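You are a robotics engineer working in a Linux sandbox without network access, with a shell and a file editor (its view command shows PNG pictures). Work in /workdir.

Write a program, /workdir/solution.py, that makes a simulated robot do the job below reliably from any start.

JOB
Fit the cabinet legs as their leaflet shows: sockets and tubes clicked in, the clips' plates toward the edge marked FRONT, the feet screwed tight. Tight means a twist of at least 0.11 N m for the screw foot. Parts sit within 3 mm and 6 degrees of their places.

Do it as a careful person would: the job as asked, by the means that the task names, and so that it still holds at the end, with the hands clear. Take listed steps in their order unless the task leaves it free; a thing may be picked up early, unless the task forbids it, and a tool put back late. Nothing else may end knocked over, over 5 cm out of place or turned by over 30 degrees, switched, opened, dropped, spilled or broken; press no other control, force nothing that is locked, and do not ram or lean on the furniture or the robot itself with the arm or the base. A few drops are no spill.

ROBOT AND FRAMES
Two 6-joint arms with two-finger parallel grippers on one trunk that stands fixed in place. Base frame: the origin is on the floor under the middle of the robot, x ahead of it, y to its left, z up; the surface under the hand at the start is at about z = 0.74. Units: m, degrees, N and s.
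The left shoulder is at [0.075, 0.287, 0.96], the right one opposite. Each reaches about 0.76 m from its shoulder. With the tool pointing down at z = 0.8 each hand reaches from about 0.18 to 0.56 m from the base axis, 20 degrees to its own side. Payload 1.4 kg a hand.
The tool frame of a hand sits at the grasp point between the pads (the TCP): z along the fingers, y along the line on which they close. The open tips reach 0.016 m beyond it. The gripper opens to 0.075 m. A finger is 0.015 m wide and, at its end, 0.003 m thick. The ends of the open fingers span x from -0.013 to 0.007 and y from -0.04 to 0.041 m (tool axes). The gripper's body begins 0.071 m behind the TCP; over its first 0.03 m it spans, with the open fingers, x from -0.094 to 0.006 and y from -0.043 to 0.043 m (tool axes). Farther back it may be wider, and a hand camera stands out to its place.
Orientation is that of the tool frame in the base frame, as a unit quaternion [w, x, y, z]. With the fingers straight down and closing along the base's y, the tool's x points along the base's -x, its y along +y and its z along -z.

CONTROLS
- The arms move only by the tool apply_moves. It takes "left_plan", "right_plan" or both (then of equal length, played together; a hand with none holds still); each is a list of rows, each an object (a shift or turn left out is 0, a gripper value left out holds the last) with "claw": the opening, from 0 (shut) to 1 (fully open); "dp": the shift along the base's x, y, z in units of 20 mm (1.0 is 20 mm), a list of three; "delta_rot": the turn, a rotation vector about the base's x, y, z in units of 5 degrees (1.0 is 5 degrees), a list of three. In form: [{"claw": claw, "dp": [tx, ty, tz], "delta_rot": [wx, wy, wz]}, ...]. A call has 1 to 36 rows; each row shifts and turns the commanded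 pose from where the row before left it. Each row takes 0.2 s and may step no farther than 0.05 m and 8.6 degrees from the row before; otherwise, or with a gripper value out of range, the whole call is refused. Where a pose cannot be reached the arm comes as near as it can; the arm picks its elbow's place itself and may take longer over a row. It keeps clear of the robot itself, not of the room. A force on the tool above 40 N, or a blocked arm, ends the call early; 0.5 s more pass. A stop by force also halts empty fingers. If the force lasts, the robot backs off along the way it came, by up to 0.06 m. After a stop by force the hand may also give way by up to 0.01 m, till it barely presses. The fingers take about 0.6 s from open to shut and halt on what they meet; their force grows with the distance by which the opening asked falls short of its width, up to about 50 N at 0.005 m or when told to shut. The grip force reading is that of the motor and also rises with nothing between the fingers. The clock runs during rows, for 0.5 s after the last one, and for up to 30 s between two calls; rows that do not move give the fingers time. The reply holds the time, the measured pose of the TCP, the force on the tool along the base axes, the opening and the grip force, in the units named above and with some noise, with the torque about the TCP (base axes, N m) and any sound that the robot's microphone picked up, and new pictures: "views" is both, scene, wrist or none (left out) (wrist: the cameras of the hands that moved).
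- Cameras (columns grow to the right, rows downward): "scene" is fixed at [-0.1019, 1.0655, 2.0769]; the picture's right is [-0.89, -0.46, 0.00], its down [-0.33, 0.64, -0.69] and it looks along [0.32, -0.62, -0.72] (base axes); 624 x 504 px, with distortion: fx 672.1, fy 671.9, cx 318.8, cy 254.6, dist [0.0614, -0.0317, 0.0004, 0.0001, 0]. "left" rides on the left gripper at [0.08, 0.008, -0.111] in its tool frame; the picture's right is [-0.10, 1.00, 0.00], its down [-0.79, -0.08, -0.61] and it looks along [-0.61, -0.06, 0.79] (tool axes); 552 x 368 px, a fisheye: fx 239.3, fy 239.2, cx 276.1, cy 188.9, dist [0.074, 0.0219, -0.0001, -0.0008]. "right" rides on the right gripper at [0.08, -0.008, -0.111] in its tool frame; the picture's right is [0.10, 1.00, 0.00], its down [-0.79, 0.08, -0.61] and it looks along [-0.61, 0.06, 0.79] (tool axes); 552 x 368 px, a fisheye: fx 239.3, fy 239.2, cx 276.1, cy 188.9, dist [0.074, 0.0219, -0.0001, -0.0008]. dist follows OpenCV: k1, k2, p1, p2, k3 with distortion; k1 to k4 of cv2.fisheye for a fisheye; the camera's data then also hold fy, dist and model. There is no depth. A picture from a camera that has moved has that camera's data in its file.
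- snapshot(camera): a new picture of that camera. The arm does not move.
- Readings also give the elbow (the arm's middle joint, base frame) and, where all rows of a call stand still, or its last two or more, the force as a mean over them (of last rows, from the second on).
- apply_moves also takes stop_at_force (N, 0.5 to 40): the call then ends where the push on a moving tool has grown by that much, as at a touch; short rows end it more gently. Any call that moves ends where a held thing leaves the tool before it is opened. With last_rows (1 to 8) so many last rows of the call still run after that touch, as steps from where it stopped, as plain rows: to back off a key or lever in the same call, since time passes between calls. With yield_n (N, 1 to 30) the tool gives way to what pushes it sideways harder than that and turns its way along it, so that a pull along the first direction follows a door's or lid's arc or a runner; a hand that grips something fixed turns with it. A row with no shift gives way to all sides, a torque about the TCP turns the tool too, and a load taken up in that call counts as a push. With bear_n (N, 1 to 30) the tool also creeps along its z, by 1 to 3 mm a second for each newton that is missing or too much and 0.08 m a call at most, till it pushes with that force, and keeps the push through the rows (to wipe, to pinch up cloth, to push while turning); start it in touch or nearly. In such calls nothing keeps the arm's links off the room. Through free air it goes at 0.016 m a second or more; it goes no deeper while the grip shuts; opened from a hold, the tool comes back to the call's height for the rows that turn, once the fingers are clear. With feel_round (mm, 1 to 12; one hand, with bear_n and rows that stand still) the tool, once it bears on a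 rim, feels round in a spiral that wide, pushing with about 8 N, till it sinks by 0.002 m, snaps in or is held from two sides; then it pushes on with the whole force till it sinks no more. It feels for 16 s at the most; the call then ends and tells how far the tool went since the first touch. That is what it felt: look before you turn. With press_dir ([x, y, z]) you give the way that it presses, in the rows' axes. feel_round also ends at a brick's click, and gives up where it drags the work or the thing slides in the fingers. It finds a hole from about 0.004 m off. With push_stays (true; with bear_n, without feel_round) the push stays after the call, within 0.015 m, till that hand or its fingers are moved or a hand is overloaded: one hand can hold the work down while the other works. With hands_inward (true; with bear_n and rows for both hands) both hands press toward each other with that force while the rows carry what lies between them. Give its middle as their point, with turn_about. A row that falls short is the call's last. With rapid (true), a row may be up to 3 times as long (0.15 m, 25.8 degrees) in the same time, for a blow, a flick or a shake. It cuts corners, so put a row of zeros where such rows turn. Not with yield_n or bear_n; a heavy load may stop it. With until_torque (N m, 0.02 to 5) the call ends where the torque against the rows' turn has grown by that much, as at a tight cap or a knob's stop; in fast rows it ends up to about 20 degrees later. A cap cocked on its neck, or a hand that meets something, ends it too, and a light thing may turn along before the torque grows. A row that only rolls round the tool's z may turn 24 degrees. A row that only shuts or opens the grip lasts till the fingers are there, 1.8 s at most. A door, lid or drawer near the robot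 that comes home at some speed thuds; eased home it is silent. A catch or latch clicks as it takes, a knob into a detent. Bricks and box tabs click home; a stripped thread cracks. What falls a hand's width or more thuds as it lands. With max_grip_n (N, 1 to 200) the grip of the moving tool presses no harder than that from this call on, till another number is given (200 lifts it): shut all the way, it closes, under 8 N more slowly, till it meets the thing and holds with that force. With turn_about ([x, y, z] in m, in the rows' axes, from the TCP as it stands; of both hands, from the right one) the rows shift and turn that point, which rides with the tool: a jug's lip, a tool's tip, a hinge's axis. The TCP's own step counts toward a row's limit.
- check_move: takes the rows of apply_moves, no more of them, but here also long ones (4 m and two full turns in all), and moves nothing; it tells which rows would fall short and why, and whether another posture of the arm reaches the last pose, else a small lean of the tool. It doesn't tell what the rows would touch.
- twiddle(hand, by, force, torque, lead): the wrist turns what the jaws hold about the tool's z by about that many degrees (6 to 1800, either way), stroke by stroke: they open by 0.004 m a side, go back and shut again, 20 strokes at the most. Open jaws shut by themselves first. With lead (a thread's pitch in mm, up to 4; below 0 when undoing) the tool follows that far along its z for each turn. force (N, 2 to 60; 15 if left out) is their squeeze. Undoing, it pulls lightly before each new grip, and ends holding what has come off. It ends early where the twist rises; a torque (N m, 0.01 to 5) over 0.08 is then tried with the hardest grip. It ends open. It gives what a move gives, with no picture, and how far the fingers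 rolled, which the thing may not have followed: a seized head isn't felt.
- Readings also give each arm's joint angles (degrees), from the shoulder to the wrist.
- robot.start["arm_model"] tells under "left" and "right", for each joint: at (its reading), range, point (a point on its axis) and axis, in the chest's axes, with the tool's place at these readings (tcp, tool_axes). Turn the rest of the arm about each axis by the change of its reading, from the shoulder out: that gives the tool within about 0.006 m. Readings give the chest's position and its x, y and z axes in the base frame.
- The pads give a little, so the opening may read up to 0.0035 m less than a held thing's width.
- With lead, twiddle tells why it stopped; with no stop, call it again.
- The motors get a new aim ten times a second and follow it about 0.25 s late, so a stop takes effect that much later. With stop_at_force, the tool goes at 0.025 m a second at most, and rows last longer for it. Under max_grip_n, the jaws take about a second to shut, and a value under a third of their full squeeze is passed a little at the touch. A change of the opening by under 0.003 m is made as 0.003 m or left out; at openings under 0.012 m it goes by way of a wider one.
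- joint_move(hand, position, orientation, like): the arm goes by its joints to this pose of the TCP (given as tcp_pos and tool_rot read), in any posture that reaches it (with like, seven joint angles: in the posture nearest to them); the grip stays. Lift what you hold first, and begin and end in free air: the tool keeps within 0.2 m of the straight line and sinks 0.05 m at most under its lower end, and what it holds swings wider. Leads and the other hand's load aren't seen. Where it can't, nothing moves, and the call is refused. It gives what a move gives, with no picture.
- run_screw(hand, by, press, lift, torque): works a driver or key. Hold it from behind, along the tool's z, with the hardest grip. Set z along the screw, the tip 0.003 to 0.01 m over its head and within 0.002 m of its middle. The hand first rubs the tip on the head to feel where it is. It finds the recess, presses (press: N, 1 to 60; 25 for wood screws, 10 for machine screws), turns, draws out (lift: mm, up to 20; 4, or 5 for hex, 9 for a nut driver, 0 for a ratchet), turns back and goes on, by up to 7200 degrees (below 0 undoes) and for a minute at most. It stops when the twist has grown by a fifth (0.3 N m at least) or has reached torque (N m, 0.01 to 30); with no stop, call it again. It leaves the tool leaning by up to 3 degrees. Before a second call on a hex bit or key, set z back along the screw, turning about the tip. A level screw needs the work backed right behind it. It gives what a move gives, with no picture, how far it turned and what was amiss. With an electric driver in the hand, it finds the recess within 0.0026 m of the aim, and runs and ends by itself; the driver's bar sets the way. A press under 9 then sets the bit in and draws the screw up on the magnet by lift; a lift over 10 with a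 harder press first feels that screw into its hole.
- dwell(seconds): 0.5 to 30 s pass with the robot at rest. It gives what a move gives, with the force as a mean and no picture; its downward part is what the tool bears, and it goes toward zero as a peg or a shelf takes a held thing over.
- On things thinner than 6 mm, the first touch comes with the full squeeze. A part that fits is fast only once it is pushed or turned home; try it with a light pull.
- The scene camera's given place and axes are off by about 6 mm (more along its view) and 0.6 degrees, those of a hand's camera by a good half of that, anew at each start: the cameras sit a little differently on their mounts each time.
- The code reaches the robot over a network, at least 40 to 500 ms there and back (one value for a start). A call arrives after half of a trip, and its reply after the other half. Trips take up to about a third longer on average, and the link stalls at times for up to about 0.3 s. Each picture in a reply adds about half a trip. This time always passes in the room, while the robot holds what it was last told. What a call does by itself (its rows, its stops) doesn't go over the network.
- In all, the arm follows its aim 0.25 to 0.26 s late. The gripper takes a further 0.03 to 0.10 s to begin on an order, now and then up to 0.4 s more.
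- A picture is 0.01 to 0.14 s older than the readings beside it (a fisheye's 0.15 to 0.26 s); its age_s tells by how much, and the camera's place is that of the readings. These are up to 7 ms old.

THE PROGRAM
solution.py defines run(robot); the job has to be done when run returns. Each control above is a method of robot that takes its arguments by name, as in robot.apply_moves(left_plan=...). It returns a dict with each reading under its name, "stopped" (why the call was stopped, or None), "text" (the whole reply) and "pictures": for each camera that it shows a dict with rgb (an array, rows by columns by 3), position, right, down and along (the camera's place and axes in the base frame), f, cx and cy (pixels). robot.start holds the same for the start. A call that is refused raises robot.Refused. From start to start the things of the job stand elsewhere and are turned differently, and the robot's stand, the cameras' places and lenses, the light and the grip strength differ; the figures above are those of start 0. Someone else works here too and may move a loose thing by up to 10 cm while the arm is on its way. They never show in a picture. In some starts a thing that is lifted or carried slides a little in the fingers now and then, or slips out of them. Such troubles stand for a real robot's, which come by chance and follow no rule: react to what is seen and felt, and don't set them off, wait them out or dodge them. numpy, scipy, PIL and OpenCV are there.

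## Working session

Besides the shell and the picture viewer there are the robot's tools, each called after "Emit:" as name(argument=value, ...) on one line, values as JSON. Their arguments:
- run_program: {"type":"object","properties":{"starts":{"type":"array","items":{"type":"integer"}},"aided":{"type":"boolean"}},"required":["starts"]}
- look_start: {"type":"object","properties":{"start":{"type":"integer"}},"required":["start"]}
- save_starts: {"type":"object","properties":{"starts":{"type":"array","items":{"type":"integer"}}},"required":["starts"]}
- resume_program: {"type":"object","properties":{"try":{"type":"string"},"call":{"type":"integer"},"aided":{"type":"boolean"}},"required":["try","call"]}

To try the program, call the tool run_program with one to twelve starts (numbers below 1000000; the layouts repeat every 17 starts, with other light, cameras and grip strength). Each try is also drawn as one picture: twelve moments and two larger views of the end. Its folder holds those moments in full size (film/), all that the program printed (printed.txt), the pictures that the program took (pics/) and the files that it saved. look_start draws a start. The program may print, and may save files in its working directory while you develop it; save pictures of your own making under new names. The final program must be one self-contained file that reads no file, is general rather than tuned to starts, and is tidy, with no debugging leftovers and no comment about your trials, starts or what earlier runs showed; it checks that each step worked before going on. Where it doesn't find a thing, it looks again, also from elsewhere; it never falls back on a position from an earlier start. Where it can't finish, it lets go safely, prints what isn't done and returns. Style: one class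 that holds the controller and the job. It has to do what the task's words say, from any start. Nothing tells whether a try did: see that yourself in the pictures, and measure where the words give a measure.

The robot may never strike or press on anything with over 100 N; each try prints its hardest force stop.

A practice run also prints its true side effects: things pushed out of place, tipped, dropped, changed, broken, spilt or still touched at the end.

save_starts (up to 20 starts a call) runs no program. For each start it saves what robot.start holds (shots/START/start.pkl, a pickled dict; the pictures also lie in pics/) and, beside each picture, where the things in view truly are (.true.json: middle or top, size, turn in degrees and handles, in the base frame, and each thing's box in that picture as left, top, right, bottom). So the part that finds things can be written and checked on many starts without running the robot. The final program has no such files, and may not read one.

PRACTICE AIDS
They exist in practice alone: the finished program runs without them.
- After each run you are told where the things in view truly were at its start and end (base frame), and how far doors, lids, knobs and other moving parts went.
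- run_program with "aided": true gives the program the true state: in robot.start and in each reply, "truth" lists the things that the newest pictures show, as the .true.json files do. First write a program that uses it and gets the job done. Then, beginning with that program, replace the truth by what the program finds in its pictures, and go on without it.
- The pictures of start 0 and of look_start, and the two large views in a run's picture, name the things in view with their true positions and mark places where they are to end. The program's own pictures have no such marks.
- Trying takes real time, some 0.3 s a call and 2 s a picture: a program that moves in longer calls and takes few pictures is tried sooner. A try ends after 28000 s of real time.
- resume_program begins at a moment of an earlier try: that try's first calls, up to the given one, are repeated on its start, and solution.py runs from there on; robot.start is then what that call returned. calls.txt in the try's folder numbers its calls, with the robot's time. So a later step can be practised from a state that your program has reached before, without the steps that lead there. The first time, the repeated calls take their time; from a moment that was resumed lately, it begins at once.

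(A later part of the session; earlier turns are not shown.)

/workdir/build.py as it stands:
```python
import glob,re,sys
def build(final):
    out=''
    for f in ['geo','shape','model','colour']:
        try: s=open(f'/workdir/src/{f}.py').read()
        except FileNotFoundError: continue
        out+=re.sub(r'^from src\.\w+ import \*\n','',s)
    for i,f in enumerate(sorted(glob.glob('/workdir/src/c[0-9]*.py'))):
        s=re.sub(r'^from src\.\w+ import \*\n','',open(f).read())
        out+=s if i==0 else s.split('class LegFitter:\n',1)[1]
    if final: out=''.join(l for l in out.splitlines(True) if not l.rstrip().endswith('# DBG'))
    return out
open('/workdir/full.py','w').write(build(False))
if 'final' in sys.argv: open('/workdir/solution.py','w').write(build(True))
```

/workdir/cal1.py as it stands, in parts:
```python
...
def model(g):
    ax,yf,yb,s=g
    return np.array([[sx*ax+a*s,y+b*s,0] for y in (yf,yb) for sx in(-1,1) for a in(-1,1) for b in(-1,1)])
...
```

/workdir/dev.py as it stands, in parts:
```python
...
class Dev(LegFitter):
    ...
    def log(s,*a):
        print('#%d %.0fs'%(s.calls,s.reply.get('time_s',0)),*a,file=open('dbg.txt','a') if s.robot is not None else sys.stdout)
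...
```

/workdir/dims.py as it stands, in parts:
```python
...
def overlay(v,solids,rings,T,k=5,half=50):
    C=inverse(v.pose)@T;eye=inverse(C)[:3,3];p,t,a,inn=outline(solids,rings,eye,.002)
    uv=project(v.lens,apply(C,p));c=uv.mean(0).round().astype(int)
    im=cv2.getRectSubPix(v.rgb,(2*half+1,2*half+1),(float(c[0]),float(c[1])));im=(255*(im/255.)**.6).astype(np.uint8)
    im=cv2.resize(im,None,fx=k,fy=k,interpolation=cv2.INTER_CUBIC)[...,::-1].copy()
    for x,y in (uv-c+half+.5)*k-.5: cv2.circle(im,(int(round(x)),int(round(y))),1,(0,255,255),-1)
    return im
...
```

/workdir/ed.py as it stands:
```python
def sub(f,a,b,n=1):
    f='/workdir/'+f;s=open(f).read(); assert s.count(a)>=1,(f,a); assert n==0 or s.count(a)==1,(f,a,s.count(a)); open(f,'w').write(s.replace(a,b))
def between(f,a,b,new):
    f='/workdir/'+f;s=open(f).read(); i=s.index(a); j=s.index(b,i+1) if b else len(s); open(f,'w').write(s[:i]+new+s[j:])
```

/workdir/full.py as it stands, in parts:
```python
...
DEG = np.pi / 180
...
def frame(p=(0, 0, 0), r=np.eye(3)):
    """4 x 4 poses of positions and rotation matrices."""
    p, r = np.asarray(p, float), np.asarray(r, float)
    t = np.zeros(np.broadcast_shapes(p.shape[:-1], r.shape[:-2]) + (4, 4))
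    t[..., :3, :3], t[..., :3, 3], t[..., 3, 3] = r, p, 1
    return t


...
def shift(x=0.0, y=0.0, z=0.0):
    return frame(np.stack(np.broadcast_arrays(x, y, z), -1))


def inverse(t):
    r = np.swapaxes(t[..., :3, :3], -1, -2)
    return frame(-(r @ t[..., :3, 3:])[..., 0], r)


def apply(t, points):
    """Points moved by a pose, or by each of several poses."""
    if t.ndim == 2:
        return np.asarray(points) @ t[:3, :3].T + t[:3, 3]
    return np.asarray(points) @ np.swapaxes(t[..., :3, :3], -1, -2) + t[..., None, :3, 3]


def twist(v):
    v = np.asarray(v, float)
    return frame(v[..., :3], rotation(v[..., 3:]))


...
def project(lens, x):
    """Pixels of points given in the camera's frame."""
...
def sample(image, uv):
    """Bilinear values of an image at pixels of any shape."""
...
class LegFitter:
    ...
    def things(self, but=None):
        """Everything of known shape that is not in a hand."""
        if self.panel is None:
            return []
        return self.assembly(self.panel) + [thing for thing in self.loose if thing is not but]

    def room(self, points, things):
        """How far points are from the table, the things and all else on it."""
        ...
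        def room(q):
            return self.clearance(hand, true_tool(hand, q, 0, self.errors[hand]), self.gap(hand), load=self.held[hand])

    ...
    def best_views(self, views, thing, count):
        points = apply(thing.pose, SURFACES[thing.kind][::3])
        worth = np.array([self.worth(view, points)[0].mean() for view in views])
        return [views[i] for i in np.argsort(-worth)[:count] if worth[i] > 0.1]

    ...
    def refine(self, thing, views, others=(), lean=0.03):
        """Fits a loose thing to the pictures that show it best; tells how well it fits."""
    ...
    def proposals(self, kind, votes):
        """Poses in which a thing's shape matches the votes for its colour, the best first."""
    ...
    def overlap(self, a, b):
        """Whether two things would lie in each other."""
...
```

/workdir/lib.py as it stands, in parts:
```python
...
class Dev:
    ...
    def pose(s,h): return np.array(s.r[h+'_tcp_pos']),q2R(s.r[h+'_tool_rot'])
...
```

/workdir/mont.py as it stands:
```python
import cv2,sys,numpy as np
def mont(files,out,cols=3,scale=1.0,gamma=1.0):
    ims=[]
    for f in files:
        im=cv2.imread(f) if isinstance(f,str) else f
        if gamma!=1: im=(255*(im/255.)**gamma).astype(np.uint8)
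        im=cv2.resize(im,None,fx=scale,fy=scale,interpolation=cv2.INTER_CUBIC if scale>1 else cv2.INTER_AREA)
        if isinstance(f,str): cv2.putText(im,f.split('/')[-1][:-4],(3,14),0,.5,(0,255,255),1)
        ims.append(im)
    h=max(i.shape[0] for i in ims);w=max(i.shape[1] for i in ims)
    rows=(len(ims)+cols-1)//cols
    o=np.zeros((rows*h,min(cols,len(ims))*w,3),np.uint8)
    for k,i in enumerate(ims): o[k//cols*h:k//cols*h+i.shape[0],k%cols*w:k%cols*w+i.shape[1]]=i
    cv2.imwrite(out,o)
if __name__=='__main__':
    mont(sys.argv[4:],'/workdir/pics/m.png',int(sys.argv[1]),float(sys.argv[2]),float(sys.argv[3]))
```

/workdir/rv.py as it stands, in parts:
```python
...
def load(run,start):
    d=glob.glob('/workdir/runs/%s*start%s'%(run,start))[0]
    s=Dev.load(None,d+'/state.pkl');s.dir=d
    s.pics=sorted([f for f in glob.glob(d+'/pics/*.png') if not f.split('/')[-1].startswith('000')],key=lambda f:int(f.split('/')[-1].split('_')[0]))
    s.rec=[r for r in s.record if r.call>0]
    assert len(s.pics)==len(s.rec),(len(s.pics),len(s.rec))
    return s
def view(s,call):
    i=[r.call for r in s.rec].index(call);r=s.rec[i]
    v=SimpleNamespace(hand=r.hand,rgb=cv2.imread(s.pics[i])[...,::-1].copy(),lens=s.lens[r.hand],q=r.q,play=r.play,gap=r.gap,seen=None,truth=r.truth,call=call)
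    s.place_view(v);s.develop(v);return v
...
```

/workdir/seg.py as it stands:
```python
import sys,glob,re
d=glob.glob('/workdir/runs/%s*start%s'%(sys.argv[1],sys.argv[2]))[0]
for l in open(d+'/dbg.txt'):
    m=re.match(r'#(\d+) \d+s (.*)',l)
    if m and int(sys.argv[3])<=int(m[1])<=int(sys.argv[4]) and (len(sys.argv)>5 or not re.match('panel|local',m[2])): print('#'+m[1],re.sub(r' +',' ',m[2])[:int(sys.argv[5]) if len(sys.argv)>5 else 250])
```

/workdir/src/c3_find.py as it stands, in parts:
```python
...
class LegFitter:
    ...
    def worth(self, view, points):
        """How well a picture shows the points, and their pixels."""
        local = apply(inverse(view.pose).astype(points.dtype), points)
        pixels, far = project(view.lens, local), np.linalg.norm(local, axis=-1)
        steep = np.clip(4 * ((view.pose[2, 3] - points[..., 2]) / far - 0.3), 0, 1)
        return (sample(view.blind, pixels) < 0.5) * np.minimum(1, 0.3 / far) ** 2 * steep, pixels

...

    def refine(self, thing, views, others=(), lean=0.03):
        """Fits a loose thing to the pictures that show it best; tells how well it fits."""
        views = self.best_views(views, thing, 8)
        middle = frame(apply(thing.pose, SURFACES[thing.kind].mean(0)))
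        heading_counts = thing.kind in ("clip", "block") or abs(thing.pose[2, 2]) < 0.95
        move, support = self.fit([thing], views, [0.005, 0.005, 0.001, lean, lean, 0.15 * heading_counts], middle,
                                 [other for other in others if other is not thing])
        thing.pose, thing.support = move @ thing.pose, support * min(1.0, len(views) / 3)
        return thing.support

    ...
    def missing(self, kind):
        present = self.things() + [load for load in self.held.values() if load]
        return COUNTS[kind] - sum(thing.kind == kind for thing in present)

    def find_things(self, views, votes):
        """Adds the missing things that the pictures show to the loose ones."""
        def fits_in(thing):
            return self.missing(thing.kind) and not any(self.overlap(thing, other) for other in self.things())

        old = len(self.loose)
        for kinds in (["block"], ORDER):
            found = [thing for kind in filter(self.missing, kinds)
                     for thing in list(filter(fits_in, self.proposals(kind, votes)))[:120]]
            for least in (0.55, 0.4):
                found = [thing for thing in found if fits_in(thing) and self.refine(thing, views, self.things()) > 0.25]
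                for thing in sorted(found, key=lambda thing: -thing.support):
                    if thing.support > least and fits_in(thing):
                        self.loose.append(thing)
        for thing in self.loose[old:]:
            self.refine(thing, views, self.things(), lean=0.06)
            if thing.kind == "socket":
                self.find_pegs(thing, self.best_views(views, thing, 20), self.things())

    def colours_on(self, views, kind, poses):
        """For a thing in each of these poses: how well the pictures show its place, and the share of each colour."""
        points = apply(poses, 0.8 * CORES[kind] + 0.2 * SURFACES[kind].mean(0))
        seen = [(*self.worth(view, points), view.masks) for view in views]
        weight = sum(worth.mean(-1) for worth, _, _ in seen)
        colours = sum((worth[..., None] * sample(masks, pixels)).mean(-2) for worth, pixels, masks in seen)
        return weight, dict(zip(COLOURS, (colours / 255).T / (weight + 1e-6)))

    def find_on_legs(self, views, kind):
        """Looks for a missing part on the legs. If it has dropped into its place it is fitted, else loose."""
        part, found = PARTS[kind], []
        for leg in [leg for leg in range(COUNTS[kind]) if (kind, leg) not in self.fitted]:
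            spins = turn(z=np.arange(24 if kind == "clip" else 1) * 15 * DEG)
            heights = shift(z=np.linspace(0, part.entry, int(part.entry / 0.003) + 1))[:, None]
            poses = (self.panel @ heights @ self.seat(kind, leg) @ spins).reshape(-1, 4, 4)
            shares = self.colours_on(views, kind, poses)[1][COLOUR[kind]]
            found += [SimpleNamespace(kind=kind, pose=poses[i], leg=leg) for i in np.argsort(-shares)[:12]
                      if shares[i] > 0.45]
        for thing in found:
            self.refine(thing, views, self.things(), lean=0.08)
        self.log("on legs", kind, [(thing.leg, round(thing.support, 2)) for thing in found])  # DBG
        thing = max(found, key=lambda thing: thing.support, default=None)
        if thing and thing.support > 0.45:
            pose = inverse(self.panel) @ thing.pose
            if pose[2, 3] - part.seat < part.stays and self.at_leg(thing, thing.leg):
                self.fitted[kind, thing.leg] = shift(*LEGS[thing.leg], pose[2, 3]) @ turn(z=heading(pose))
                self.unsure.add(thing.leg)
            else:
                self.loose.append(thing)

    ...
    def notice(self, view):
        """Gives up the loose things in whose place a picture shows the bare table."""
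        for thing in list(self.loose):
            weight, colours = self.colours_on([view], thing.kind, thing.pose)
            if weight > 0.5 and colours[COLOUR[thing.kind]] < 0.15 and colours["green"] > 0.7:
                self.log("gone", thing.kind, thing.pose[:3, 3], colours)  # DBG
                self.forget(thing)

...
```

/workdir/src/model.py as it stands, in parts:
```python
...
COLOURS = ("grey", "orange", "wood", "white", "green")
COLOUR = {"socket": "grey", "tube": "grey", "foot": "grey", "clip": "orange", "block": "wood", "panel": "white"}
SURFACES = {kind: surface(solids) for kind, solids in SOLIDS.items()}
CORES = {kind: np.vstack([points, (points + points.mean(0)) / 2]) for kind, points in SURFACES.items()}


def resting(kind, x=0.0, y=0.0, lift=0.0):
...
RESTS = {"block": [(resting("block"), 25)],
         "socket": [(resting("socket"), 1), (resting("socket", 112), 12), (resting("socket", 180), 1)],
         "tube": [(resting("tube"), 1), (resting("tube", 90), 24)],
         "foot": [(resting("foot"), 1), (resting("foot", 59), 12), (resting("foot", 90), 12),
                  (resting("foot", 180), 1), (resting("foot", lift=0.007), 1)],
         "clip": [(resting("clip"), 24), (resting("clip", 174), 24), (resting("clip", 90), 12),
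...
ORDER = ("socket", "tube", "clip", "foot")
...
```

Emit:
run_program(starts=[74,81], aided=true)

```text
start 74: the program ran to its end; ended at 3592 s after 1128 calls; force stops 0; side effects: none; picture: runs/043_start74/film.png
truly, at the start (base frame, m): cabinet floor panel middle [0.394, -0.055, 0.749], turned -82.0 degrees; plinth clip middle [0.22, 0.289, 0.751], turned -25.0 degrees; plinth clip middle [0.254, 0.189, 0.751], turned -100.0 degrees; leg socket middle [0.597, 0.26, 0.759], turned -98.0 degrees; leg tube middle [0.399, 0.163, 0.782], turned -88.0 degrees; screw foot middle [0.209, -0.43, 0.759], turned -47.0 degrees; leg socket middle [0.577, -0.428, 0.759], turned 143.0 degrees; leg tube middle [0.411, 0.31, 0.782], turned -78.0 degrees; screw foot middle [0.355, -0.441, 0.757], turned -82.0 degrees; leg socket middle [0.502, 0.202, 0.759], turned -89.0 degrees; leg tube middle [0.396, 0.23, 0.782], turned -104.0 degrees; screw foot middle [0.228, -0.328, 0.759], turned -123.0 degrees; leg socket middle [0.456, -0.285, 0.759], turned 90.0 degrees; leg tube middle [0.307, 0.255, 0.756], turned 168.0 degrees; screw foot middle [0.378, -0.317, 0.766], turned -83.0 degrees; thick pine block middle [0.343, -0.362, 0.753], turned -83.0 degrees
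truly, at the end (base frame, m): cabinet floor panel middle [0.394, -0.055, 0.749], turned -82.0 degrees; plinth clip middle [0.22, 0.289, 0.751], turned -25.0 degrees; plinth clip middle [0.254, 0.189, 0.751], turned -100.0 degrees; leg socket middle [0.449, 0.079, 0.767], turned -172.0 degrees; leg tube middle [0.318, 0.204, 0.756], turned -117.0 degrees; screw foot middle [0.209, -0.43, 0.759], turned -47.0 degrees; leg socket middle [0.341, -0.252, 0.766], turned -112.0 degrees; screw foot middle [0.355, -0.441, 0.757], turned -82.0 degrees; leg tube middle [0.396, 0.23, 0.782], turned -104.0 degrees; screw foot middle [0.228, -0.328, 0.759], turned -123.0 degrees; leg socket middle [0.483, -0.169, 0.767], turned -172.0 degrees; leg tube middle [0.307, 0.255, 0.756], turned 168.0 degrees; screw foot middle [0.378, -0.317, 0.766], turned -83.0 degrees; green lever breaker middle [0.325, -0.54, 0.778], turned -93.0 degrees; thick pine block middle [0.343, -0.362, 0.753], turned -83.0 degrees; yellow lever breaker middle [0.31, -0.605, 0.778], turned -87.0 degrees
Not done: socket of the first front leg, socket of the second front leg, tube of the first front leg, tube of the second front leg, tube of the first back leg, tube of the second back leg, clip of the first front leg, clip of the second front leg, foot of the first front leg, foot of the second front leg, foot of the first back leg, foot of the second back leg

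start 81: the program ran to its end; ended at 5416 s after 1785 calls; force stops 0; side effects: wl leg1 on the floor; picture: runs/043_start81/film.png
truly, at the start (base frame, m): cabinet floor panel middle [0.384, 0.011, 0.749], turned -91.0 degrees; plinth clip middle [0.297, 0.349, 0.751], turned -66.0 degrees; plinth clip middle [0.27, 0.27, 0.751], turned -84.0 degrees; leg socket middle [0.58, 0.336, 0.759], turned -99.0 degrees; leg tube middle [0.564, 0.128, 0.782], turned -57.0 degrees; screw foot middle [0.27, -0.328, 0.759], turned 169.0 degrees; leg socket middle [0.625, -0.418, 0.759], turned 155.0 degrees; leg tube middle [0.457, 0.239, 0.782], turned -72.0 degrees; screw foot middle [0.653, -0.299, 0.759], turned 108.0 degrees; leg socket middle [0.551, 0.235, 0.759], turned -91.0 degrees; leg tube middle [0.37, 0.263, 0.782], turned -55.0 degrees; screw foot middle [0.353, -0.426, 0.759], turned 122.0 degrees; leg socket middle [0.536, -0.217, 0.759], turned -74.0 degrees; leg tube middle [0.421, 0.335, 0.782], turned -70.0 degrees; screw foot middle [0.528, -0.295, 0.759], turned -98.0 degrees; green lever breaker middle [0.375, -0.49, 0.778], turned -93.0 degrees
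truly, at the end (base frame, m): cabinet floor panel middle [0.384, 0.01, 0.749], turned -91.0 degrees; plinth clip middle [0.297, 0.349, 0.751], turned -66.0 degrees; plinth clip middle [0.27, 0.27, 0.751], turned -84.0 degrees; leg socket middle [0.309, -0.113, 0.767], turned -91.0 degrees; leg tube middle [0.46, 0.133, 0.805], turned -102.0 degrees; screw foot middle [0.274, -0.341, 0.759], turned 176.0 degrees; leg socket middle [0.316, 0.137, 0.767], turned 89.0 degrees; screw foot middle [0.653, -0.299, 0.759], turned 108.0 degrees; leg socket middle [0.46, 0.133, 0.767], turned -91.0 degrees; leg tube middle [0.453, -0.117, 0.805], turned 22.0 degrees; screw foot middle [0.353, -0.426, 0.759], turned 122.0 degrees; leg socket middle [0.453, -0.117, 0.767], turned 179.0 degrees; leg tube middle [0.309, -0.113, 0.805], turned 147.0 degrees; screw foot middle [0.539, -0.302, 0.757], turned -72.0 degrees; green lever breaker middle [0.375, -0.49, 0.778], turned -93.0 degrees; yellow lever breaker middle [0.36, -0.555, 0.778], turned -87.0 degrees
Not done: tube of the first front leg, clip of the first front leg, clip of the second front leg, foot of the first front leg, foot of the second front leg, foot of the first back leg, foot of the second back leg
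```

```bash
cd /workdir; for st in 74 81; do echo == $st; python3 seg.py 043 $st 0 3000 200 | grep "DROP\|loose\|plan\|NUDGE\|search\|on legs\|FAILED\|UNSEEN\|put\|END\|no route" | cut -c1-170 | head -75; done
```

```text
== 74
#85 plan socket 3 right 0.4 30
#94 DROP socket tilt 68 [ 0.4428 -0.2831 0.8648]
#109 search 0.17 6 {'socket': 0, 'tube': 0, 'foot': 0, 'clip': 0, 'block': 0}
#109  loose [('t', 89, [0.257, 0.264, 0.756]), ('f', 59, [0.349, -0.424, 0.748])]
#109 plan socket 3 right 0.4 30
#126 search 0.17 6 {'socket': 0, 'tube': 0, 'foot': 0, 'clip': 0, 'block': 0}
#126  loose [('t', 89, [0.257, 0.264, 0.756]), ('f', 58, [0.348, -0.424, 0.748])]
#126 plan socket 3 right 0.4 30
#162 plan socket 2 left 0.4 30
#184 search 0.17 6 {'socket': 0, 'tube': 0, 'foot': 0, 'clip': 0, 'block': 0}
#184  loose [('t', 89, [0.257, 0.263, 0.756]), ('f', 58, [0.348, -0.424, 0.748])]
#184 plan socket 2 left 0.4 30
#193 DROP socket tilt 41 [0.4712 0.1534 0.88 ]
#208 search 0.17 6 {'socket': 0, 'tube': 1, 'foot': 0, 'clip': 0, 'block': 0}
#230 search 0.3 16 {'socket': 0, 'tube': 0, 'foot': 0, 'clip': 0, 'block': 0}
#230  loose [('t', 89, [0.257, 0.264, 0.756]), ('f', 58, [0.348, -0.424, 0.748]), ('s', 179, [0.411, 0.151, 0.777]), ('t', 89, [0.354, 0.183, 0.756])]
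#230 plan socket 2 left 0.4 30
#251 plan socket 1 right 0.4 30
#262 DROP socket tilt 32 [ 0.3902 -0.2133 0.8688]
#277 search 0.17 6 {'socket': 1, 'tube': 0, 'foot': 0, 'clip': 0, 'block': 0}
#300 search 0.3 16 {'socket': 1, 'tube': 0, 'foot': 0, 'clip': 0, 'block': 0}
#338 search 1.0 34 {'socket': 1, 'tube': 0, 'foot': 0, 'clip': 0, 'block': 0}
#338  loose [('t', 90, [0.257, 0.264, 0.756]), ('f', 59, [0.349, -0.425, 0.748]), ('s', 178, [0.411, 0.151, 0.777]), ('t', 90, [0.354, 0.183, 0.756])]
#338 plan socket 1 None
#338 NUDGE socket [0.4113 0.151 0.7773] ('left', array([0.4568, 0.1649, 0.7764]), array([0.3903, 0.1471, 0.7764]))
#358 search 0.17 6 {'socket': 1, 'tube': 0, 'foot': 0, 'clip': 0, 'block': 0}
#379 search 0.3 16 {'socket': 1, 'tube': 0, 'foot': 0, 'clip': 0, 'block': 0}
#417 search 1.0 34 {'socket': 1, 'tube': 0, 'foot': 0, 'clip': 0, 'block': 0}
#417  loose [('t', 90, [0.257, 0.264, 0.757]), ('f', 59, [0.348, -0.425, 0.748]), ('t', 89, [0.354, 0.183, 0.757]), ('s', 179, [0.36, 0.14, 0.777])]
#417 plan socket 0 None
#417 NUDGE socket [0.3599 0.14 0.7772] ('left', array([0.3148, 0.1296, 0.7763]), array([0.4095, 0.1549, 0.7763]))
#437 search 0.17 6 {'socket': 1, 'tube': 0, 'foot': 0, 'clip': 0, 'block': 0}
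#458 search 0.3 16 {'socket': 1, 'tube': 0, 'foot': 0, 'clip': 0, 'block': 0}
#496 search 1.0 34 {'socket': 1, 'tube': 0, 'foot': 0, 'clip': 0, 'block': 0}
#496  loose [('t', 89, [0.257, 0.263, 0.757]), ('f', 59, [0.348, -0.425, 0.748]), ('t', 90, [0.354, 0.182, 0.758]), ('s', 178, [0.442, 0.159, 0.778])]
#496 plan socket 1 None
#496 NUDGE socket [0.4419 0.1587 0.7782] ('left', array([0.4882, 0.1711, 0.7774]), array([0.3927, 0.1455, 0.7774]))
#519 search 0.17 6 {'socket': 1, 'tube': 0, 'foot': 0, 'clip': 0, 'block': 0}
#540 search 0.3 16 {'socket': 1, 'tube': 0, 'foot': 0, 'clip': 0, 'block': 0}
#578 search 1.0 34 {'socket': 1, 'tube': 0, 'foot': 0, 'clip': 0, 'block': 0}
#578  loose [('t', 90, [0.258, 0.264, 0.757]), ('f', 59, [0.349, -0.424, 0.748]), ('t', 89, [0.354, 0.183, 0.756]), ('s', 179, [0.361, 0.135, 0.778])]
#578 plan socket 0 None
#578 NUDGE socket [0.3614 0.1345 0.7775] ('left', array([0.3154, 0.1231, 0.7766]), array([0.4102, 0.1485, 0.7766]))
#598 search 0.17 6 {'socket': 2, 'tube': 0, 'foot': 0, 'clip': 0, 'block': 0}
#619 search 0.3 16 {'socket': 1, 'tube': 0, 'foot': 0, 'clip': 0, 'block': 0}
#657 search 1.0 34 {'socket': 1, 'tube': 0, 'foot': 0, 'clip': 0, 'block': 0}
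#657  loose [('t', 90, [0.257, 0.264, 0.756]), ('f', 58, [0.349, -0.425, 0.748]), ('t', 89, [0.353, 0.183, 0.756]), ('s', 178, [0.439, 0.146, 0.777])]
#657 plan socket 1 None
#657 NUDGE socket [0.4392 0.1461 0.7767] ('left', array([0.4861, 0.1455, 0.7758]), array([0.3871, 0.1455, 0.7758]))
#678 search 0.17 6 {'socket': 2, 'tube': 0, 'foot': 0, 'clip': 0, 'block': 0}
#699 search 0.3 16 {'socket': 2, 'tube': 0, 'foot': 0, 'clip': 0, 'block': 0}
#737 search 1.0 34 {'socket': 2, 'tube': 0, 'foot': 0, 'clip': 0, 'block': 0}
#737  loose [('t', 90, [0.257, 0.264, 0.757]), ('f', 59, [0.349, -0.425, 0.748]), ('t', 89, [0.348, 0.187, 0.757])]
#737 plan socket 0 None
#749 search 0.17 6 {'socket': 1, 'tube': 0, 'foot': 0, 'clip': 0, 'block': 0}
#771 search 0.3 16 {'socket': 1, 'tube': 0, 'foot': 0, 'clip': 0, 'block': 0}
#809 search 1.0 34 {'socket': 1, 'tube': 0, 'foot': 0, 'clip': 0, 'block': 0}
#809  loose [('t', 90, [0.257, 0.264, 0.756]), ('f', 59, [0.349, -0.425, 0.748]), ('t', 89, [0.348, 0.187, 0.756]), ('s', 179, [0.352, 0.152, 0.777])]
#809 plan socket 1 None
#809 NUDGE socket [0.3521 0.1521 0.7774] ('left', array([0.3059, 0.1407, 0.7765]), array([0.4019, 0.1664, 0.7765]))
#829 search 0.17 6 {'socket': 1, 'tube': 0, 'foot': 0, 'clip': 0, 'block': 0}
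#850 search 0.3 16 {'socket': 1, 'tube': 0, 'foot': 0, 'clip': 0, 'block': 0}
#888 search 1.0 34 {'socket': 1, 'tube': 0, 'foot': 0, 'clip': 0, 'block': 0}
#888  loose [('t', 90, [0.257, 0.264, 0.756]), ('f', 59, [0.349, -0.425, 0.748]), ('t', 89, [0.348, 0.187, 0.756]), ('s', 179, [0.411, 0.193, 0.777])]
#888 plan socket 0 None
#888 NUDGE socket [0.4106 0.1932 0.7768] ('left', array([0.4454, 0.2244, 0.7757]), array([0.3755, 0.1545, 0.7757]))
#909 search 0.17 6 {'socket': 2, 'tube': 0, 'foot': 0, 'clip': 0, 'block': 0}
#930 search 0.3 16 {'socket': 2, 'tube': 0, 'foot': 0, 'clip': 0, 'block': 0}
#968 search 1.0 34 {'socket': 1, 'tube': 0, 'foot': 0, 'clip': 0, 'block': 0}
#968  loose [('t', 90, [0.258, 0.264, 0.756]), ('f', 58, [0.349, -0.425, 0.748]), ('t', 89, [0.348, 0.188, 0.756]), ('s', 179, [0.351, 0.133, 0.777])]
#968 plan socket 1 None
#968 NUDGE socket [0.3512 0.133 0.7775] ('left', array([0.3055, 0.122 , 0.7765]), array([0.402 , 0.1478, 0.7765]))
#988 search 0.17 6 {'socket': 1, 'tube': 0, 'foot': 0, 'clip': 0, 'block': 0}
#1009 search 0.3 16 {'socket': 1, 'tube': 0, 'foot': 0, 'clip': 0, 'block': 0}
#1047 search 1.0 34 {'socket': 1, 'tube': 0, 'foot': 0, 'clip': 0, 'block': 0}
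== 81
#84 plan socket 3 right 0.4 30
#93 DROP socket tilt 59 [ 0.4922 -0.1737 0.8812]
#108 search 0.17 6 {'socket': 0, 'tube': 0, 'foot': 0, 'clip': 0, 'block': 0}
#108  loose []
#108 plan socket 3 right 0.4 30
#143 plan socket 2 left 0.4 30
#153 DROP socket tilt 30 [0.4761 0.1978 0.8948]
#168 search 0.17 6 {'socket': 1, 'tube': 0, 'foot': 0, 'clip': 0, 'block': 0}
#189 search 0.3 16 {'socket': 1, 'tube': 0, 'foot': 0, 'clip': 0, 'block': 0}
#227 search 1.0 34 {'socket': 1, 'tube': 0, 'foot': 0, 'clip': 0, 'block': 0}
#227  loose [('f', 58, [0.544, -0.286, 0.746])]
#227 plan socket 2 left 0.4 30
#265 plan socket 1 right 0.7 30
#283 search 0.17 6 {'socket': 1, 'tube': 0, 'foot': 0, 'clip': 0, 'block': 0}
#305 search 0.3 16 {'socket': 1, 'tube': 0, 'foot': 0, 'clip': 0, 'block': 0}
#344 search 1.0 34 {'socket': 1, 'tube': 0, 'foot': 0, 'clip': 0, 'block': 0}
#344  loose [('f', 59, [0.544, -0.288, 0.747])]
#344 plan socket 1 right 1.1 40
#353 DROP socket tilt 30 [ 0.4152 -0.1691 0.8723]
#368 search 0.17 6 {'socket': 2, 'tube': 0, 'foot': 0, 'clip': 0, 'block': 0}
#390 search 0.3 16 {'socket': 1, 'tube': 0, 'foot': 0, 'clip': 0, 'block': 0}
#428 search 1.0 34 {'socket': 1, 'tube': 0, 'foot': 0, 'clip': 0, 'block': 0}
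#428  loose [('f', 58, [0.544, -0.287, 0.747]), ('s', 110, [0.398, 0.22, 0.771])]
#428 plan socket 1 left 11.2 110
#441  put [ 0. 0.3 -2.5] [ 0. -0. 0.1] lag [-0.1 -1.1 -1.2] F [-0.2, 0.8, 3.0] Tz 0.0 gap 0.0367 
#443 plan socket 1 left 5.2 80
#455  put [-0.7 -0.2 -2.6] [ 0.1 0.2 -0.1] lag [-0.5 -0.1 -0.2] F [0.2, -0.9, 3.3] Tz 0.03 gap 0.0367 
#457 plan socket 1 left 0.3 30
#475 search 0.17 6 {'socket': 1, 'tube': 0, 'foot': 0, 'clip': 0, 'block': 0}
#497 search 0.3 16 {'socket': 1, 'tube': 0, 'foot': 0, 'clip': 0, 'block': 0}
#535 search 1.0 34 {'socket': 1, 'tube': 0, 'foot': 0, 'clip': 0, 'block': 0}
#535  loose [('f', 59, [0.544, -0.287, 0.747]), ('s', 0, [0.323, -0.029, 0.758])]
#535 plan socket 1 right 0.4 30
#564 plan socket 0 None
#578 search 0.17 6 {'socket': 1, 'tube': 0, 'foot': 0, 'clip': 0, 'block': 0}
#599 search 0.3 16 {'socket': 1, 'tube': 0, 'foot': 0, 'clip': 0, 'block': 0}
#638 search 1.0 34 {'socket': 1, 'tube': 0, 'foot': 0, 'clip': 0, 'block': 0}
#638  loose [('f', 59, [0.544, -0.287, 0.747])]
#638 plan socket 0 None
#651 search 0.17 6 {'socket': 1, 'tube': 0, 'foot': 0, 'clip': 0, 'block': 0}
#672 search 0.3 16 {'socket': 1, 'tube': 0, 'foot': 0, 'clip': 0, 'block': 0}
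#710 search 1.0 34 {'socket': 0, 'tube': 0, 'foot': 0, 'clip': 0, 'block': 0}
#710  loose [('f', 58, [0.544, -0.287, 0.747]), ('s', 113, [0.254, -0.288, 0.771])]
#710 plan socket 0 None
#710 NUDGE socket [ 0.2541 -0.2884 0.7706] ('right', array([ 0.247 , -0.3189, 0.7846]), array([ 0.2929, -0.2394, 0.7846]))
#729 search 0.17 6 {'socket': 0, 'tube': 0, 'foot': 0, 'clip': 0, 'block': 0}
#729  loose [('f', 58, [0.543, -0.287, 0.747]), ('s', 113, [0.289, -0.244, 0.771])]
#729 plan socket 0 left 5.3 -70
#744  put [-0.1 -1.2 -1.8] [-0. 0.2 -0.3] lag [ 1. 0.9 -1. ] F [0.0, 0.2, 3.4] Tz 0.06 gap 0.0369 
#746 plan socket 0 left 0.3 30
#763 search 0.17 6 {'socket': 0, 'tube': 0, 'foot': 0, 'clip': 0, 'block': 0}
#763  loose [('f', 58, [0.543, -0.287, 0.747]), ('s', 0, [0.364, 0.046, 0.758])]
#763 plan socket 0 left 0.4 30
#802 plan tube 3 left 1.8 30
#819 DROP tube over leg [ 0.4649 -0.096 0.8667]
#835 search 0.17 6 {'socket': 0, 'tube': 0, 'foot': 0, 'clip': 0, 'block': 0}
#835  loose [('f', 58, [0.544, -0.287, 0.747]), ('t', 90, [0.415, -0.092, 0.774])]
#835 plan tube 3 left 1.7 30
#864 plan tube 2 left 0.0 10
#873 DROP tube tilt 59 [0.4011 0.2245 0.8425]
#888 on legs tube [(0, np.float64(0.08)), (0, np.float64(0.09)), (0, np.float64(0.08)), (1, np.float64(0.05)), (1, np.float64(0.05)), (1, np.float64(0.04)), (1, np.float6
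#888 search 0.17 6 {'socket': 0, 'tube': 1, 'foot': 0, 'clip': 0, 'block': 0}
#909 on legs tube [(0, np.float64(0.07)), (0, np.float64(0.08)), (1, np.float64(0.07)), (1, np.float64(0.08)), (1, np.float64(0.07)), (2, np.float64(0.08)), (2, np.float6
#909 search 0.3 16 {'socket': 0, 'tube': 1, 'foot': 0, 'clip': 0, 'block': 0}
#947 on legs tube [(0, np.float64(0.06)), (0, np.float64(0.05)), (1, np.float64(0.08)), (1, np.float64(0.08)), (1, np.float64(0.08)), (1, np.float64(0.08)), (1, np.float6
#947 search 1.0 34 {'socket': 0, 'tube': 1, 'foot': 0, 'clip': 0, 'block': 0}
#947  loose [('f', 59, [0.543, -0.287, 0.747]), ('t', 90, [0.415, -0.091, 0.774])]
#947 plan tube 2 left 0.3 20
#973 plan tube 1 right 2.7 -50
#986  put [ 0.4 -0.1 -0.4] [-0.3 -0.2 0.3] lag [ 0.6 0.6 -2.1] F [-0.7, -7.0, 3.0] Tz 0.0 gap 0.0303 
#988 plan tube 1 left 0.0 10
#1017 plan tube 0 None
#1029 on legs tube [(0, np.float64(0.06)), (0, np.float64(0.05))]
#1029 search 0.17 6 {'socket': 0, 'tube': 1, 'foot': 0, 'clip': 0, 'block': 0}
#1050 on legs tube [(0, np.float64(0.05)), (0, np.float64(0.05)), (0, np.float64(0.06))]
```

```bash
cd /workdir && cat > st18.py <<'EOF'
from rv import *
s=load(sys.argv[1],sys.argv[2]);a,b=int(sys.argv[3]),int(sys.argv[4])
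f=[f for f in sorted(glob.glob(s.dir+'/st/*.pkl')) if int(f.split('/')[-1][:4])>=b][0];m=Dev.load(None,f)
V=[view(s,r.call) for r in s.rec if a<r.call<=b];m.lens=s.lens
T={tuple(t['centre']):t for v in V for t in v.truth if 'socket' in t['name'] and t['tilt']>20};print(len(V),[(t['centre'],t['tilt'],t['yaw']) for t in T.values()])
m.loose=[t for t in m.loose if not(t.kind=='socket' and abs(t.pose[2,2])<.9)]
votes,_=m.votes(V);P=[p for p in m.proposals('socket',votes)]
c=[np.array(t['centre']) for t in T.values() if t['tilt']<150][0];ims=[]
for p in P:
    mid=apply(p.pose,SURFACES['socket'].mean(0))
    if np.linalg.norm(mid-c)<.04:
        t0=np.arccos(p.pose[2,2])/DEG;ok=not any(m.overlap(p,o) for o in m.things());p0=p.pose
        r=[round(m.refine(p,V,m.things()),2) for _ in range(3)]
        print('%.2f'%p.score,int(t0),ok,r,mid.round(3),'axis',p0[:3,2].round(2),p.pose[:3,2].round(2))
        if len(ims)<12: ims+=[m.overlay(v,[p],half=40,k=3) for v in m.best_views(V,p,4)]
if ims: mont.mont(ims,'/workdir/pics/m.png',4)
EOF
python3 st18.py 043 74 262 300;python3 st18.py 043 81 153 227; python3 st18.py 043 81 353 390
```

```text
16 [([0.341, -0.252, 0.766], 40, -112.0), ([0.419, 0.148, 0.759], 180, -95.0)]
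0.64 111 False [np.float64(0.19), np.float64(0.21), np.float64(0.21)] [ 0.33  -0.245  0.767] axis [ 0.46 -0.8  -0.37] [ 0.56 -0.75 -0.35]
0.60 111 False [np.float64(0.2), np.float64(0.23), np.float64(0.25)] [ 0.34  -0.25   0.767] axis [-0.93 -0.   -0.37] [-0.92  0.04 -0.4 ]
0.59 179 True [np.float64(0.23), np.float64(0.25), np.float64(0.28)] [ 0.34  -0.25   0.765] axis [ 0.  0. -1.] [ 0.02  0.03 -1.  ]
0.55 0 False [np.float64(0.2), np.float64(0.22), np.float64(0.22)] [ 0.335 -0.25   0.753] axis [0. 0. 1.] [-0.01 -0.03  1.  ]
34 [([0.417, 0.209, 0.765], 112, -68.0)]
0.57 111 True [np.float64(0.18), np.float64(0.22), np.float64(0.22)] [0.4   0.22  0.767] axis [ 0.93 -0.   -0.37] [ 0.9   0.02 -0.44]
0.53 111 True [np.float64(0.23), np.float64(0.24), np.float64(0.24)] [0.415 0.225 0.767] axis [-0.8  -0.46 -0.37] [-0.83 -0.44 -0.35]
0.53 111 True [np.float64(0.13), np.float64(0.13), np.float64(0.13)] [0.4   0.245 0.767] axis [ 0.8  -0.46 -0.37] [ 0.82 -0.44 -0.38]
0.52 179 True [np.float64(0.17), np.float64(0.17), np.float64(0.19)] [0.41  0.225 0.765] axis [ 0.  0. -1.] [ 0.01  0.04 -1.  ]
0.48 0 False [np.float64(0.11), np.float64(0.11), np.float64(0.12)] [0.405 0.22  0.753] axis [0. 0. 1.] [-0.03  0.    1.  ]
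0.47 0 True [np.float64(0.14), np.float64(0.16), np.float64(0.17)] [0.41  0.24  0.753] axis [0. 0. 1.] [-0.02  0.02  1.  ]
16 [([0.417, 0.209, 0.765], 112, -68.0), ([0.252, -0.295, 0.764], 113, -86.0)]
0.51 111 False [np.float64(0.1), np.float64(0.13), np.float64(0.14)] [0.425 0.21  0.767] axis [-0.46  0.8  -0.37] [-0.37  0.85 -0.38]
0.49 111 True [np.float64(0.56), np.float64(0.69), np.float64(0.71)] [0.405 0.22  0.767] axis [ 0.93 -0.   -0.37] [ 0.87  0.36 -0.35]
0.48 111 True [np.float64(0.15), np.float64(0.17), np.float64(0.17)] [0.4   0.245 0.767] axis [ 0.   -0.93 -0.37] [-0.08 -0.91 -0.4 ]
0.46 0 True [np.float64(0.22), np.float64(0.26), np.float64(0.26)] [0.405 0.235 0.753] axis [0. 0. 1.] [-0.07  0.08  0.99]
```

```bash
cd /workdir && grep -n "^def \|^[A-Z_]* = " src/geo.py src/shape.py src/colour.py | cut -c1-140; sed -n '/^def apply/,/^def /p;/^def twist/,/^def /p' src/geo.py; cat src/colour.py
```

```text
src/geo.py:16:DEG = np.pi / 180
src/geo.py:17:UP = np.array([0.0, 0.0, 1.0])
src/geo.py:18:HANDS = ("left", "right")
src/geo.py:23:def rotation(v):
src/geo.py:33:def rotvec(r):
src/geo.py:42:def frame(p=(0, 0, 0), r=np.eye(3)):
src/geo.py:50:def turn(x=0.0, y=0.0, z=0.0):
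src/geo.py:54:def shift(x=0.0, y=0.0, z=0.0):
src/geo.py:58:def inverse(t):
src/geo.py:63:def apply(t, points):
src/geo.py:70:def twist(v):
src/geo.py:75:def untwist(t):
src/geo.py:79:def unit(v):
src/geo.py:83:def heading(t):
src/geo.py:87:def angle_between(a, b):
src/geo.py:91:def aligning(a, b):
src/geo.py:96:def blend(a, b, f):
src/geo.py:102:def gauss_newton(residuals, x, steps=5):
src/geo.py:113:FINGERS_DOWN = turn(y=np.pi)
src/geo.py:114:ARM_BASE = {"left": np.array([0.06, 0.3, 0.96]), "right": np.array([0.06, -0.3, 0.96])}
src/geo.py:115:LINKS = np.array([[0, 0, 0], [0.02, 0, 0], [0, 0, 0.264], [0.245, 0, 0.06], [0, 0, -0.0739], [0, 0, 0]])
src/geo.py:116:JOINT_AXES = np.array([[0, 0, 1.0], [0, 1, 0], [0, 1, 0], [0, 1, 0], [-1, 0, 0], [0, 0, -1]])
src/geo.py:117:JOINT_ZERO = np.array([0, 0, 90, 90, 90, 0]) * DEG
src/geo.py:118:JOINT_LOW = np.array([-140, -88, 33, -88, 25, -118]) * DEG
src/geo.py:119:JOINT_HIGH = np.array([140, 118, 175, 88, 155, 118]) * DEG
src/geo.py:120:WRIST_TO_TCP = np.array([0.044, 0, 0.1664])
src/geo.py:124:ERROR_MEAN = np.concatenate([
src/geo.py:127:ERROR_SPREAD = np.concatenate([
src/geo.py:133:def link_frames(hand, q, errors=None):
src/geo.py:145:def forward(hand, q):
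src/geo.py:149:def backward(hand, t):
src/geo.py:166:def joint_margin(q):
src/geo.py:171:def gravity_torques(hand, q):
src/geo.py:184:def true_tool(hand, q, play, errors, torques=None):
src/geo.py:193:def project(lens, x):
src/geo.py:209:def rays(lens, uv):
src/geo.py:222:def sample(image, uv):
src/geo.py:231:def dark_spots(rgb):
src/shape.py:6:def cylinder(radius, low, high, bore=0.0, x=0.0, y=0.0):
src/shape.py:10:def box(x, y, z):
src/shape.py:14:def first_hit(solids, eye, direction):
src/shape.py:35:def outline(solids, rings, eye, step):
src/shape.py:86:def edge_offsets(image, at, normal, span, either=False):
src/colour.py:6:def colour_maps(rgb, white):
def apply(t, points):
    """Points moved by a pose, or by each of several poses."""
    if t.ndim == 2:
        return np.asarray(points) @ t[:3, :3].T + t[:3, 3]
    return np.asarray(points) @ np.swapaxes(t[..., :3, :3], -1, -2) + t[..., None, :3, 3]


def twist(v):
def twist(v):
    v = np.asarray(v, float)
    return frame(v[..., :3], rotation(v[..., 3:]))


def untwist(t):
from src.model import *


# ---------------------------------------------------------------- colours

def colour_maps(rgb, white):
    """For each colour of thing, an image that rises across its outline, and one that says where it is."""
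    rgb = rgb.astype(np.float32) / white.astype(np.float32)
    red, green, blue = np.moveaxis(rgb, -1, 0)
    light, greenness = rgb.mean(2), cv2.GaussianBlur(green - (red + blue) / 2, (0, 0), 0.8)
    table = (greenness > 0.06 * light) & (greenness < 0.14 * light) & (light > 0.25)
    gain = 0.6 / np.percentile(light[table], 60) if table.sum() > 4000 else 1.0
    light, greenness, redness, warmth = (np.float32(gain) * a for a in (light, greenness, red - green, red - blue))
    edges = {"light": light, "grey": light + 3 * greenness + 1.5 * np.maximum(redness - 0.05, 0),
             "orange": 0.6 - redness, "wood": 0.6 - warmth, "white": 1.2 - light + 5 * greenness}
    light, greenness, redness, warmth, grey = (
        cv2.GaussianBlur(a, (0, 0), 0.8) for a in (light, greenness, redness, warmth, edges["grey"]))
    level = light + 0.05
    masks = {"grey": (0.56 - grey) / 0.14, "orange": (redness / level - 0.25) / 0.2,
             "wood": np.minimum(warmth / level - 0.18, 0.3 - redness / level) / 0.08,
             "white": np.minimum((light - 0.4) / 0.1, (0.065 - greenness / level) / 0.02),
             "green": np.minimum((light - 0.15) / 0.1, (greenness / level - 0.045) / 0.02)}
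    return edges, (255 * np.clip(np.stack([masks[colour] for colour in COLOURS], -1), 0, 1)).astype(np.uint8)
```

```bash
cd /workdir && python3 - <<'EOF'
from ed import *
between('src/c3_find.py',"    def colours_on(self","    def find_on_legs",'''    def colours_on(self, views, points):
        """For sets of points: how well the pictures show them, and the share of each colour there."""
        seen = [(*self.worth(view, points), view.masks) for view in views]
        weight = sum(worth.mean(-1) for worth, _, _ in seen)
        colours = sum((worth[..., None] * sample(masks, pixels)).mean(-2) for worth, pixels, masks in seen)
        return weight, dict(zip(COLOURS, np.moveaxis(colours / 255, -1, 0) / (weight + 1e-6)))

    def find_askew(self, views, seed):
        """Looks for a part in any pose where its colour shows: many poses are shaken, ever less, into the colour's
        patches and out of other things. The one that then fits the edges best is taken, if it fits well."""
        kind, views, things = seed.kind, self.best_views(views, seed, 8), self.things()
        middle = SURFACES[kind].mean(0)

        def covered(poses):
            points = apply(poses, 0.96 * (SURFACES[kind] - middle))
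            sunk = np.maximum(-0.002 - self.room(points, things), 0).max(-1)
            return self.colours_on(views, points)[1][COLOUR[kind]] - 15 * sunk

        poses = frame(apply(seed.pose, middle), Rotation.random(60, self.random).as_matrix())
        for size, count in zip(np.geomspace(1, 0.1, 12), np.geomspace(40, 6, 12).astype(int)):
            shakes = size * self.random.normal(size=(len(poses), 30, 6)) * np.repeat([0.007, 0.25], 3)
            trials = poses[:, None] @ twist(shakes * (np.arange(30) > 0)[:, None])
            scores = covered(trials)
            poses = trials[np.arange(len(poses)), scores.argmax(1)][np.argsort(-scores.max(1))[:count]]
        found = [SimpleNamespace(kind=kind, pose=pose @ shift(*-middle)) for pose in poses]
        for thing in found * 2:
            self.refine(thing, views, things, lean=0.1, height=0.003)
        thing = max(found, key=lambda thing: thing.support)
        self.log("askew", kind, seed.pose[:3, 3], scores.max().round(2), [round(float(t.support), 2) for t in found], thing.pose[:3, 2].round(2))  # DBG
        if thing.support > 0.45 and self.room(apply(thing.pose, CORES[kind]), things).min() > -0.006:
            self.loose.append(thing)

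''')
sub('src/c3_find.py',"shares = self.colours_on(views, kind, poses)[1][COLOUR[kind]]","shares = self.colours_on(views, apply(poses, INSIDES[kind]))[1][COLOUR[kind]]")
sub('src/c3_find.py',"self.colours_on([view], thing.kind, thing.pose)","self.colours_on([view], apply(thing.pose, INSIDES[thing.kind]))")
sub('src/model.py',"for kind, points in SURFACES.items()}\n","for kind, points in SURFACES.items()}\nINSIDES = {kind: 0.8 * points + 0.2 * points.mean(0) for kind, points in CORES.items()}\n")
sub('src/c3_find.py',"def refine(self, thing, views, others=(), lean=0.03):","def refine(self, thing, views, others=(), lean=0.03, height=0.001):")
sub('src/c3_find.py',"[0.005, 0.005, 0.001, lean, lean, 0.15 * heading_counts]","[0.005, 0.005, height, lean, lean, 0.15 * heading_counts]")
sub('src/c3_find.py','''        for thing in self.loose[old:]:
''','''        for kind in filter(self.missing, ORDER):
            tried = [np.zeros(3)]
            for seed in self.proposals(kind, votes):
                place = apply(seed.pose, SURFACES[kind].mean(0))
                if (self.missing(kind) and len(tried) < 5 and np.linalg.norm(place - tried, axis=1).min() > 0.035
                        and self.room(place[None], self.things()) > 0.006 and self.best_views(views, seed, 1)):
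                    tried.append(place)
                    self.find_askew(views, seed)
        for thing in self.loose[old:]:
''')
EOF
python3 build.py; cat > st19.py <<'EOF'
from rv import *
s=load(sys.argv[1],sys.argv[2]);a,b=int(sys.argv[3]),int(sys.argv[4])
f=[f for f in sorted(glob.glob(s.dir+'/st/*.pkl')) if int(f.split('/')[-1][:4])>=b][0];m=Dev.load(None,f)
V=[view(s,r.call) for r in s.rec if a<r.call<=b];m.lens=s.lens
print(len(V),[(t['centre'],t['tilt'],t['yaw']) for t in {tuple(t['centre']):t for v in V for t in v.truth if t['tilt']>20}.values()])
m.loose=[t for t in m.loose if not(t.kind=='socket' and abs(t.pose[2,2])<.9)];n=len(m.loose)
if len(sys.argv)>5: RESTS[sys.argv[5]]=RESTS[sys.argv[5]][:1]+RESTS[sys.argv[5]][2:];m.loose=[t for t in m.loose if not(t.kind==sys.argv[5] and abs(t.pose[2,2])<.9)];n=len(m.loose)
votes,_=m.votes(V);t0=time.time();m.find_things(V,votes);print('%.0fs'%(time.time()-t0),[(p.kind,round(p.support,2),int(np.arccos(p.pose[2,2])/DEG),p.pose[:3,3].round(3)) for p in m.loose[n:]])
ims=[m.overlay(v,[p],half=40,k=3) for p in m.loose[n:] for v in m.best_views(V,p,4)]
if ims: mont.mont(ims,'/workdir/pics/m.png',4)
EOF
python3 st19.py 043 81 153 168; python3 st19.py 043 81 353 368;python3 st19.py 043 81 353 390; python3 st19.py 043 74 262 277
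```

```text
6 [([0.417, 0.209, 0.765], 112, -68.0), ([0.539, -0.302, 0.757], 59, -72.0)]
#227 645s askew socket [ 0.2818 -0.065   0.7718] 1.0 [0.09, 0.07, 0.08, 0.07, 0.05, 0.08] [-0.12 -0.54  0.83]
#227 645s askew socket [0.3882 0.22   0.7718] 0.96 [0.16, 0.27, 0.15, 0.28, 0.16, 0.16] [ 0.89  0.2  -0.42]
#227 645s askew socket [0.215  0.1582 0.7718] 1.0 [0.15, 0.16, 0.13, 0.15, 0.13, 0.14] [ 0.42 -0.2  -0.89]
#227 645s askew socket [0.4952 0.4041 0.7718] 1.0 [0.14, 0.12, 0.14, 0.09, 0.11, 0.11] [-0.15  0.89  0.43]
5s []
6 [([0.417, 0.209, 0.765], 112, -68.0), ([0.252, -0.295, 0.764], 113, -86.0), ([0.539, -0.302, 0.757], 59, -72.0)]
#428 1203s askew socket [0.525  0.06   0.7776] 1.0 [0.08, 0.11, 0.14, 0.13, 0.07, 0.13] [-0.97 -0.06  0.22]
#428 1203s askew socket [0.56   0.2132 0.7718] 0.95 [0.23, 0.12, 0.08, 0.05, 0.03, 0.04] [-1.   -0.07 -0.02]
#428 1203s askew socket [0.5032 0.135  0.7718] 1.0 [0.06, 0.05, 0.05, 0.05, 0.06, 0.05] [-0.45 -0.52 -0.73]
#428 1203s askew socket [ 0.4102 -0.4241  0.7718] 0.94 [0.17, 0.1, 0.15, 0.13, 0.19, 0.13] [ 0.2   0.69 -0.7 ]
5s []
16 [([0.417, 0.209, 0.765], 112, -68.0), ([0.252, -0.295, 0.764], 113, -86.0), ([0.539, -0.302, 0.757], 59, -72.0)]
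#428 1203s askew socket [0.3341 0.2852 0.7718] 0.93 [0.06, 0.02, 0.02, 0.03, 0.03, 0.07] [-0.69  0.73  0.03]
#428 1203s askew socket [ 0.39   -0.45    0.7776] 0.84 [0.15, 0.16, 0.14, 0.15, 0.14, 0.14] [ 0.13 -0.15  0.98]
#428 1203s askew socket [0.3998 0.3141 0.7718] 1.0 [0.18, 0.19, 0.2, 0.19, 0.1, 0.15] [ 0.01 -0.44 -0.9 ]
#428 1203s askew socket [ 0.2809 -0.2548  0.7718] 0.95 [0.42, 0.24, 0.17, 0.39, 0.18, 0.19] [ 0.89  0.21 -0.42]
9s [('socket', np.float64(0.69), 110, array([0.397, 0.22 , 0.771]))]
6 [([0.324, 0.198, 0.756], 90, -115.0), ([0.341, -0.252, 0.766], 40, -112.0), ([0.355, -0.441, 0.757], 59, -82.0), ([0.419, 0.148, 0.759], 180, -95.0), ([0.307, 0.255, 0.756], 90, 168.0)]
#338 958s askew socket [ 0.3241 -0.2298  0.7718] 0.93 [0.6, 0.6, 0.6, 0.6, 0.22, 0.18] [-0.23 -0.6   0.77]
4s [('socket', np.float64(0.6), 39, array([ 0.344, -0.238,  0.751]))]
```

View /workdir/pics/m.png

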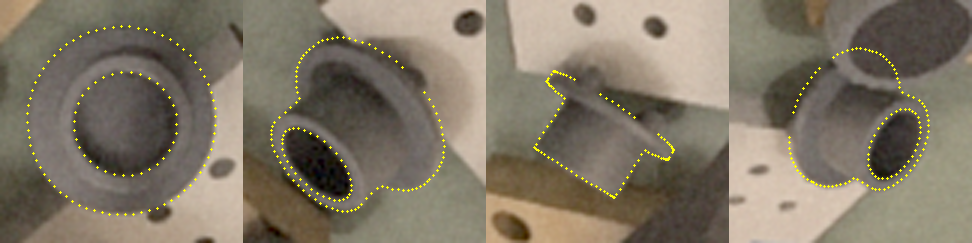

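```bash
cd /workdir && cat > st20.py <<'EOF'
from rv import *
s=load('043','81');ims=[]
for a,b,c in((153,168,[.405,.218,.767]),(353,390,[.258,-.28,.767])):
    V=[view(s,r.call) for r in s.rec if a<r.call<=b];p=SimpleNamespace(kind='socket',pose=frame(c)@shift(z=-.015))
    for v in s.best_views(V,p,6):
        u=project(v.lens,apply(inverse(v.pose),np.array(c)));g=lambda im:cv2.resize(cv2.getRectSubPix(im,(91,91),(float(u[0]),float(u[1]))),None,fx=2,fy=2)
        ims.append(np.vstack([g((255*(v.rgb/255.)**.6).astype(np.uint8)[...,::-1].copy()),g(np.dstack([v.masks[...,0],v.masks[...,0]|v.masks[...,4]//3,v.masks[...,0]|(v.blind*128)]).astype(np.uint8))]))
mont.mont(ims,'/workdir/pics/m.png',6)
EOF
python3 st20.py
```

```text
(no output)
```

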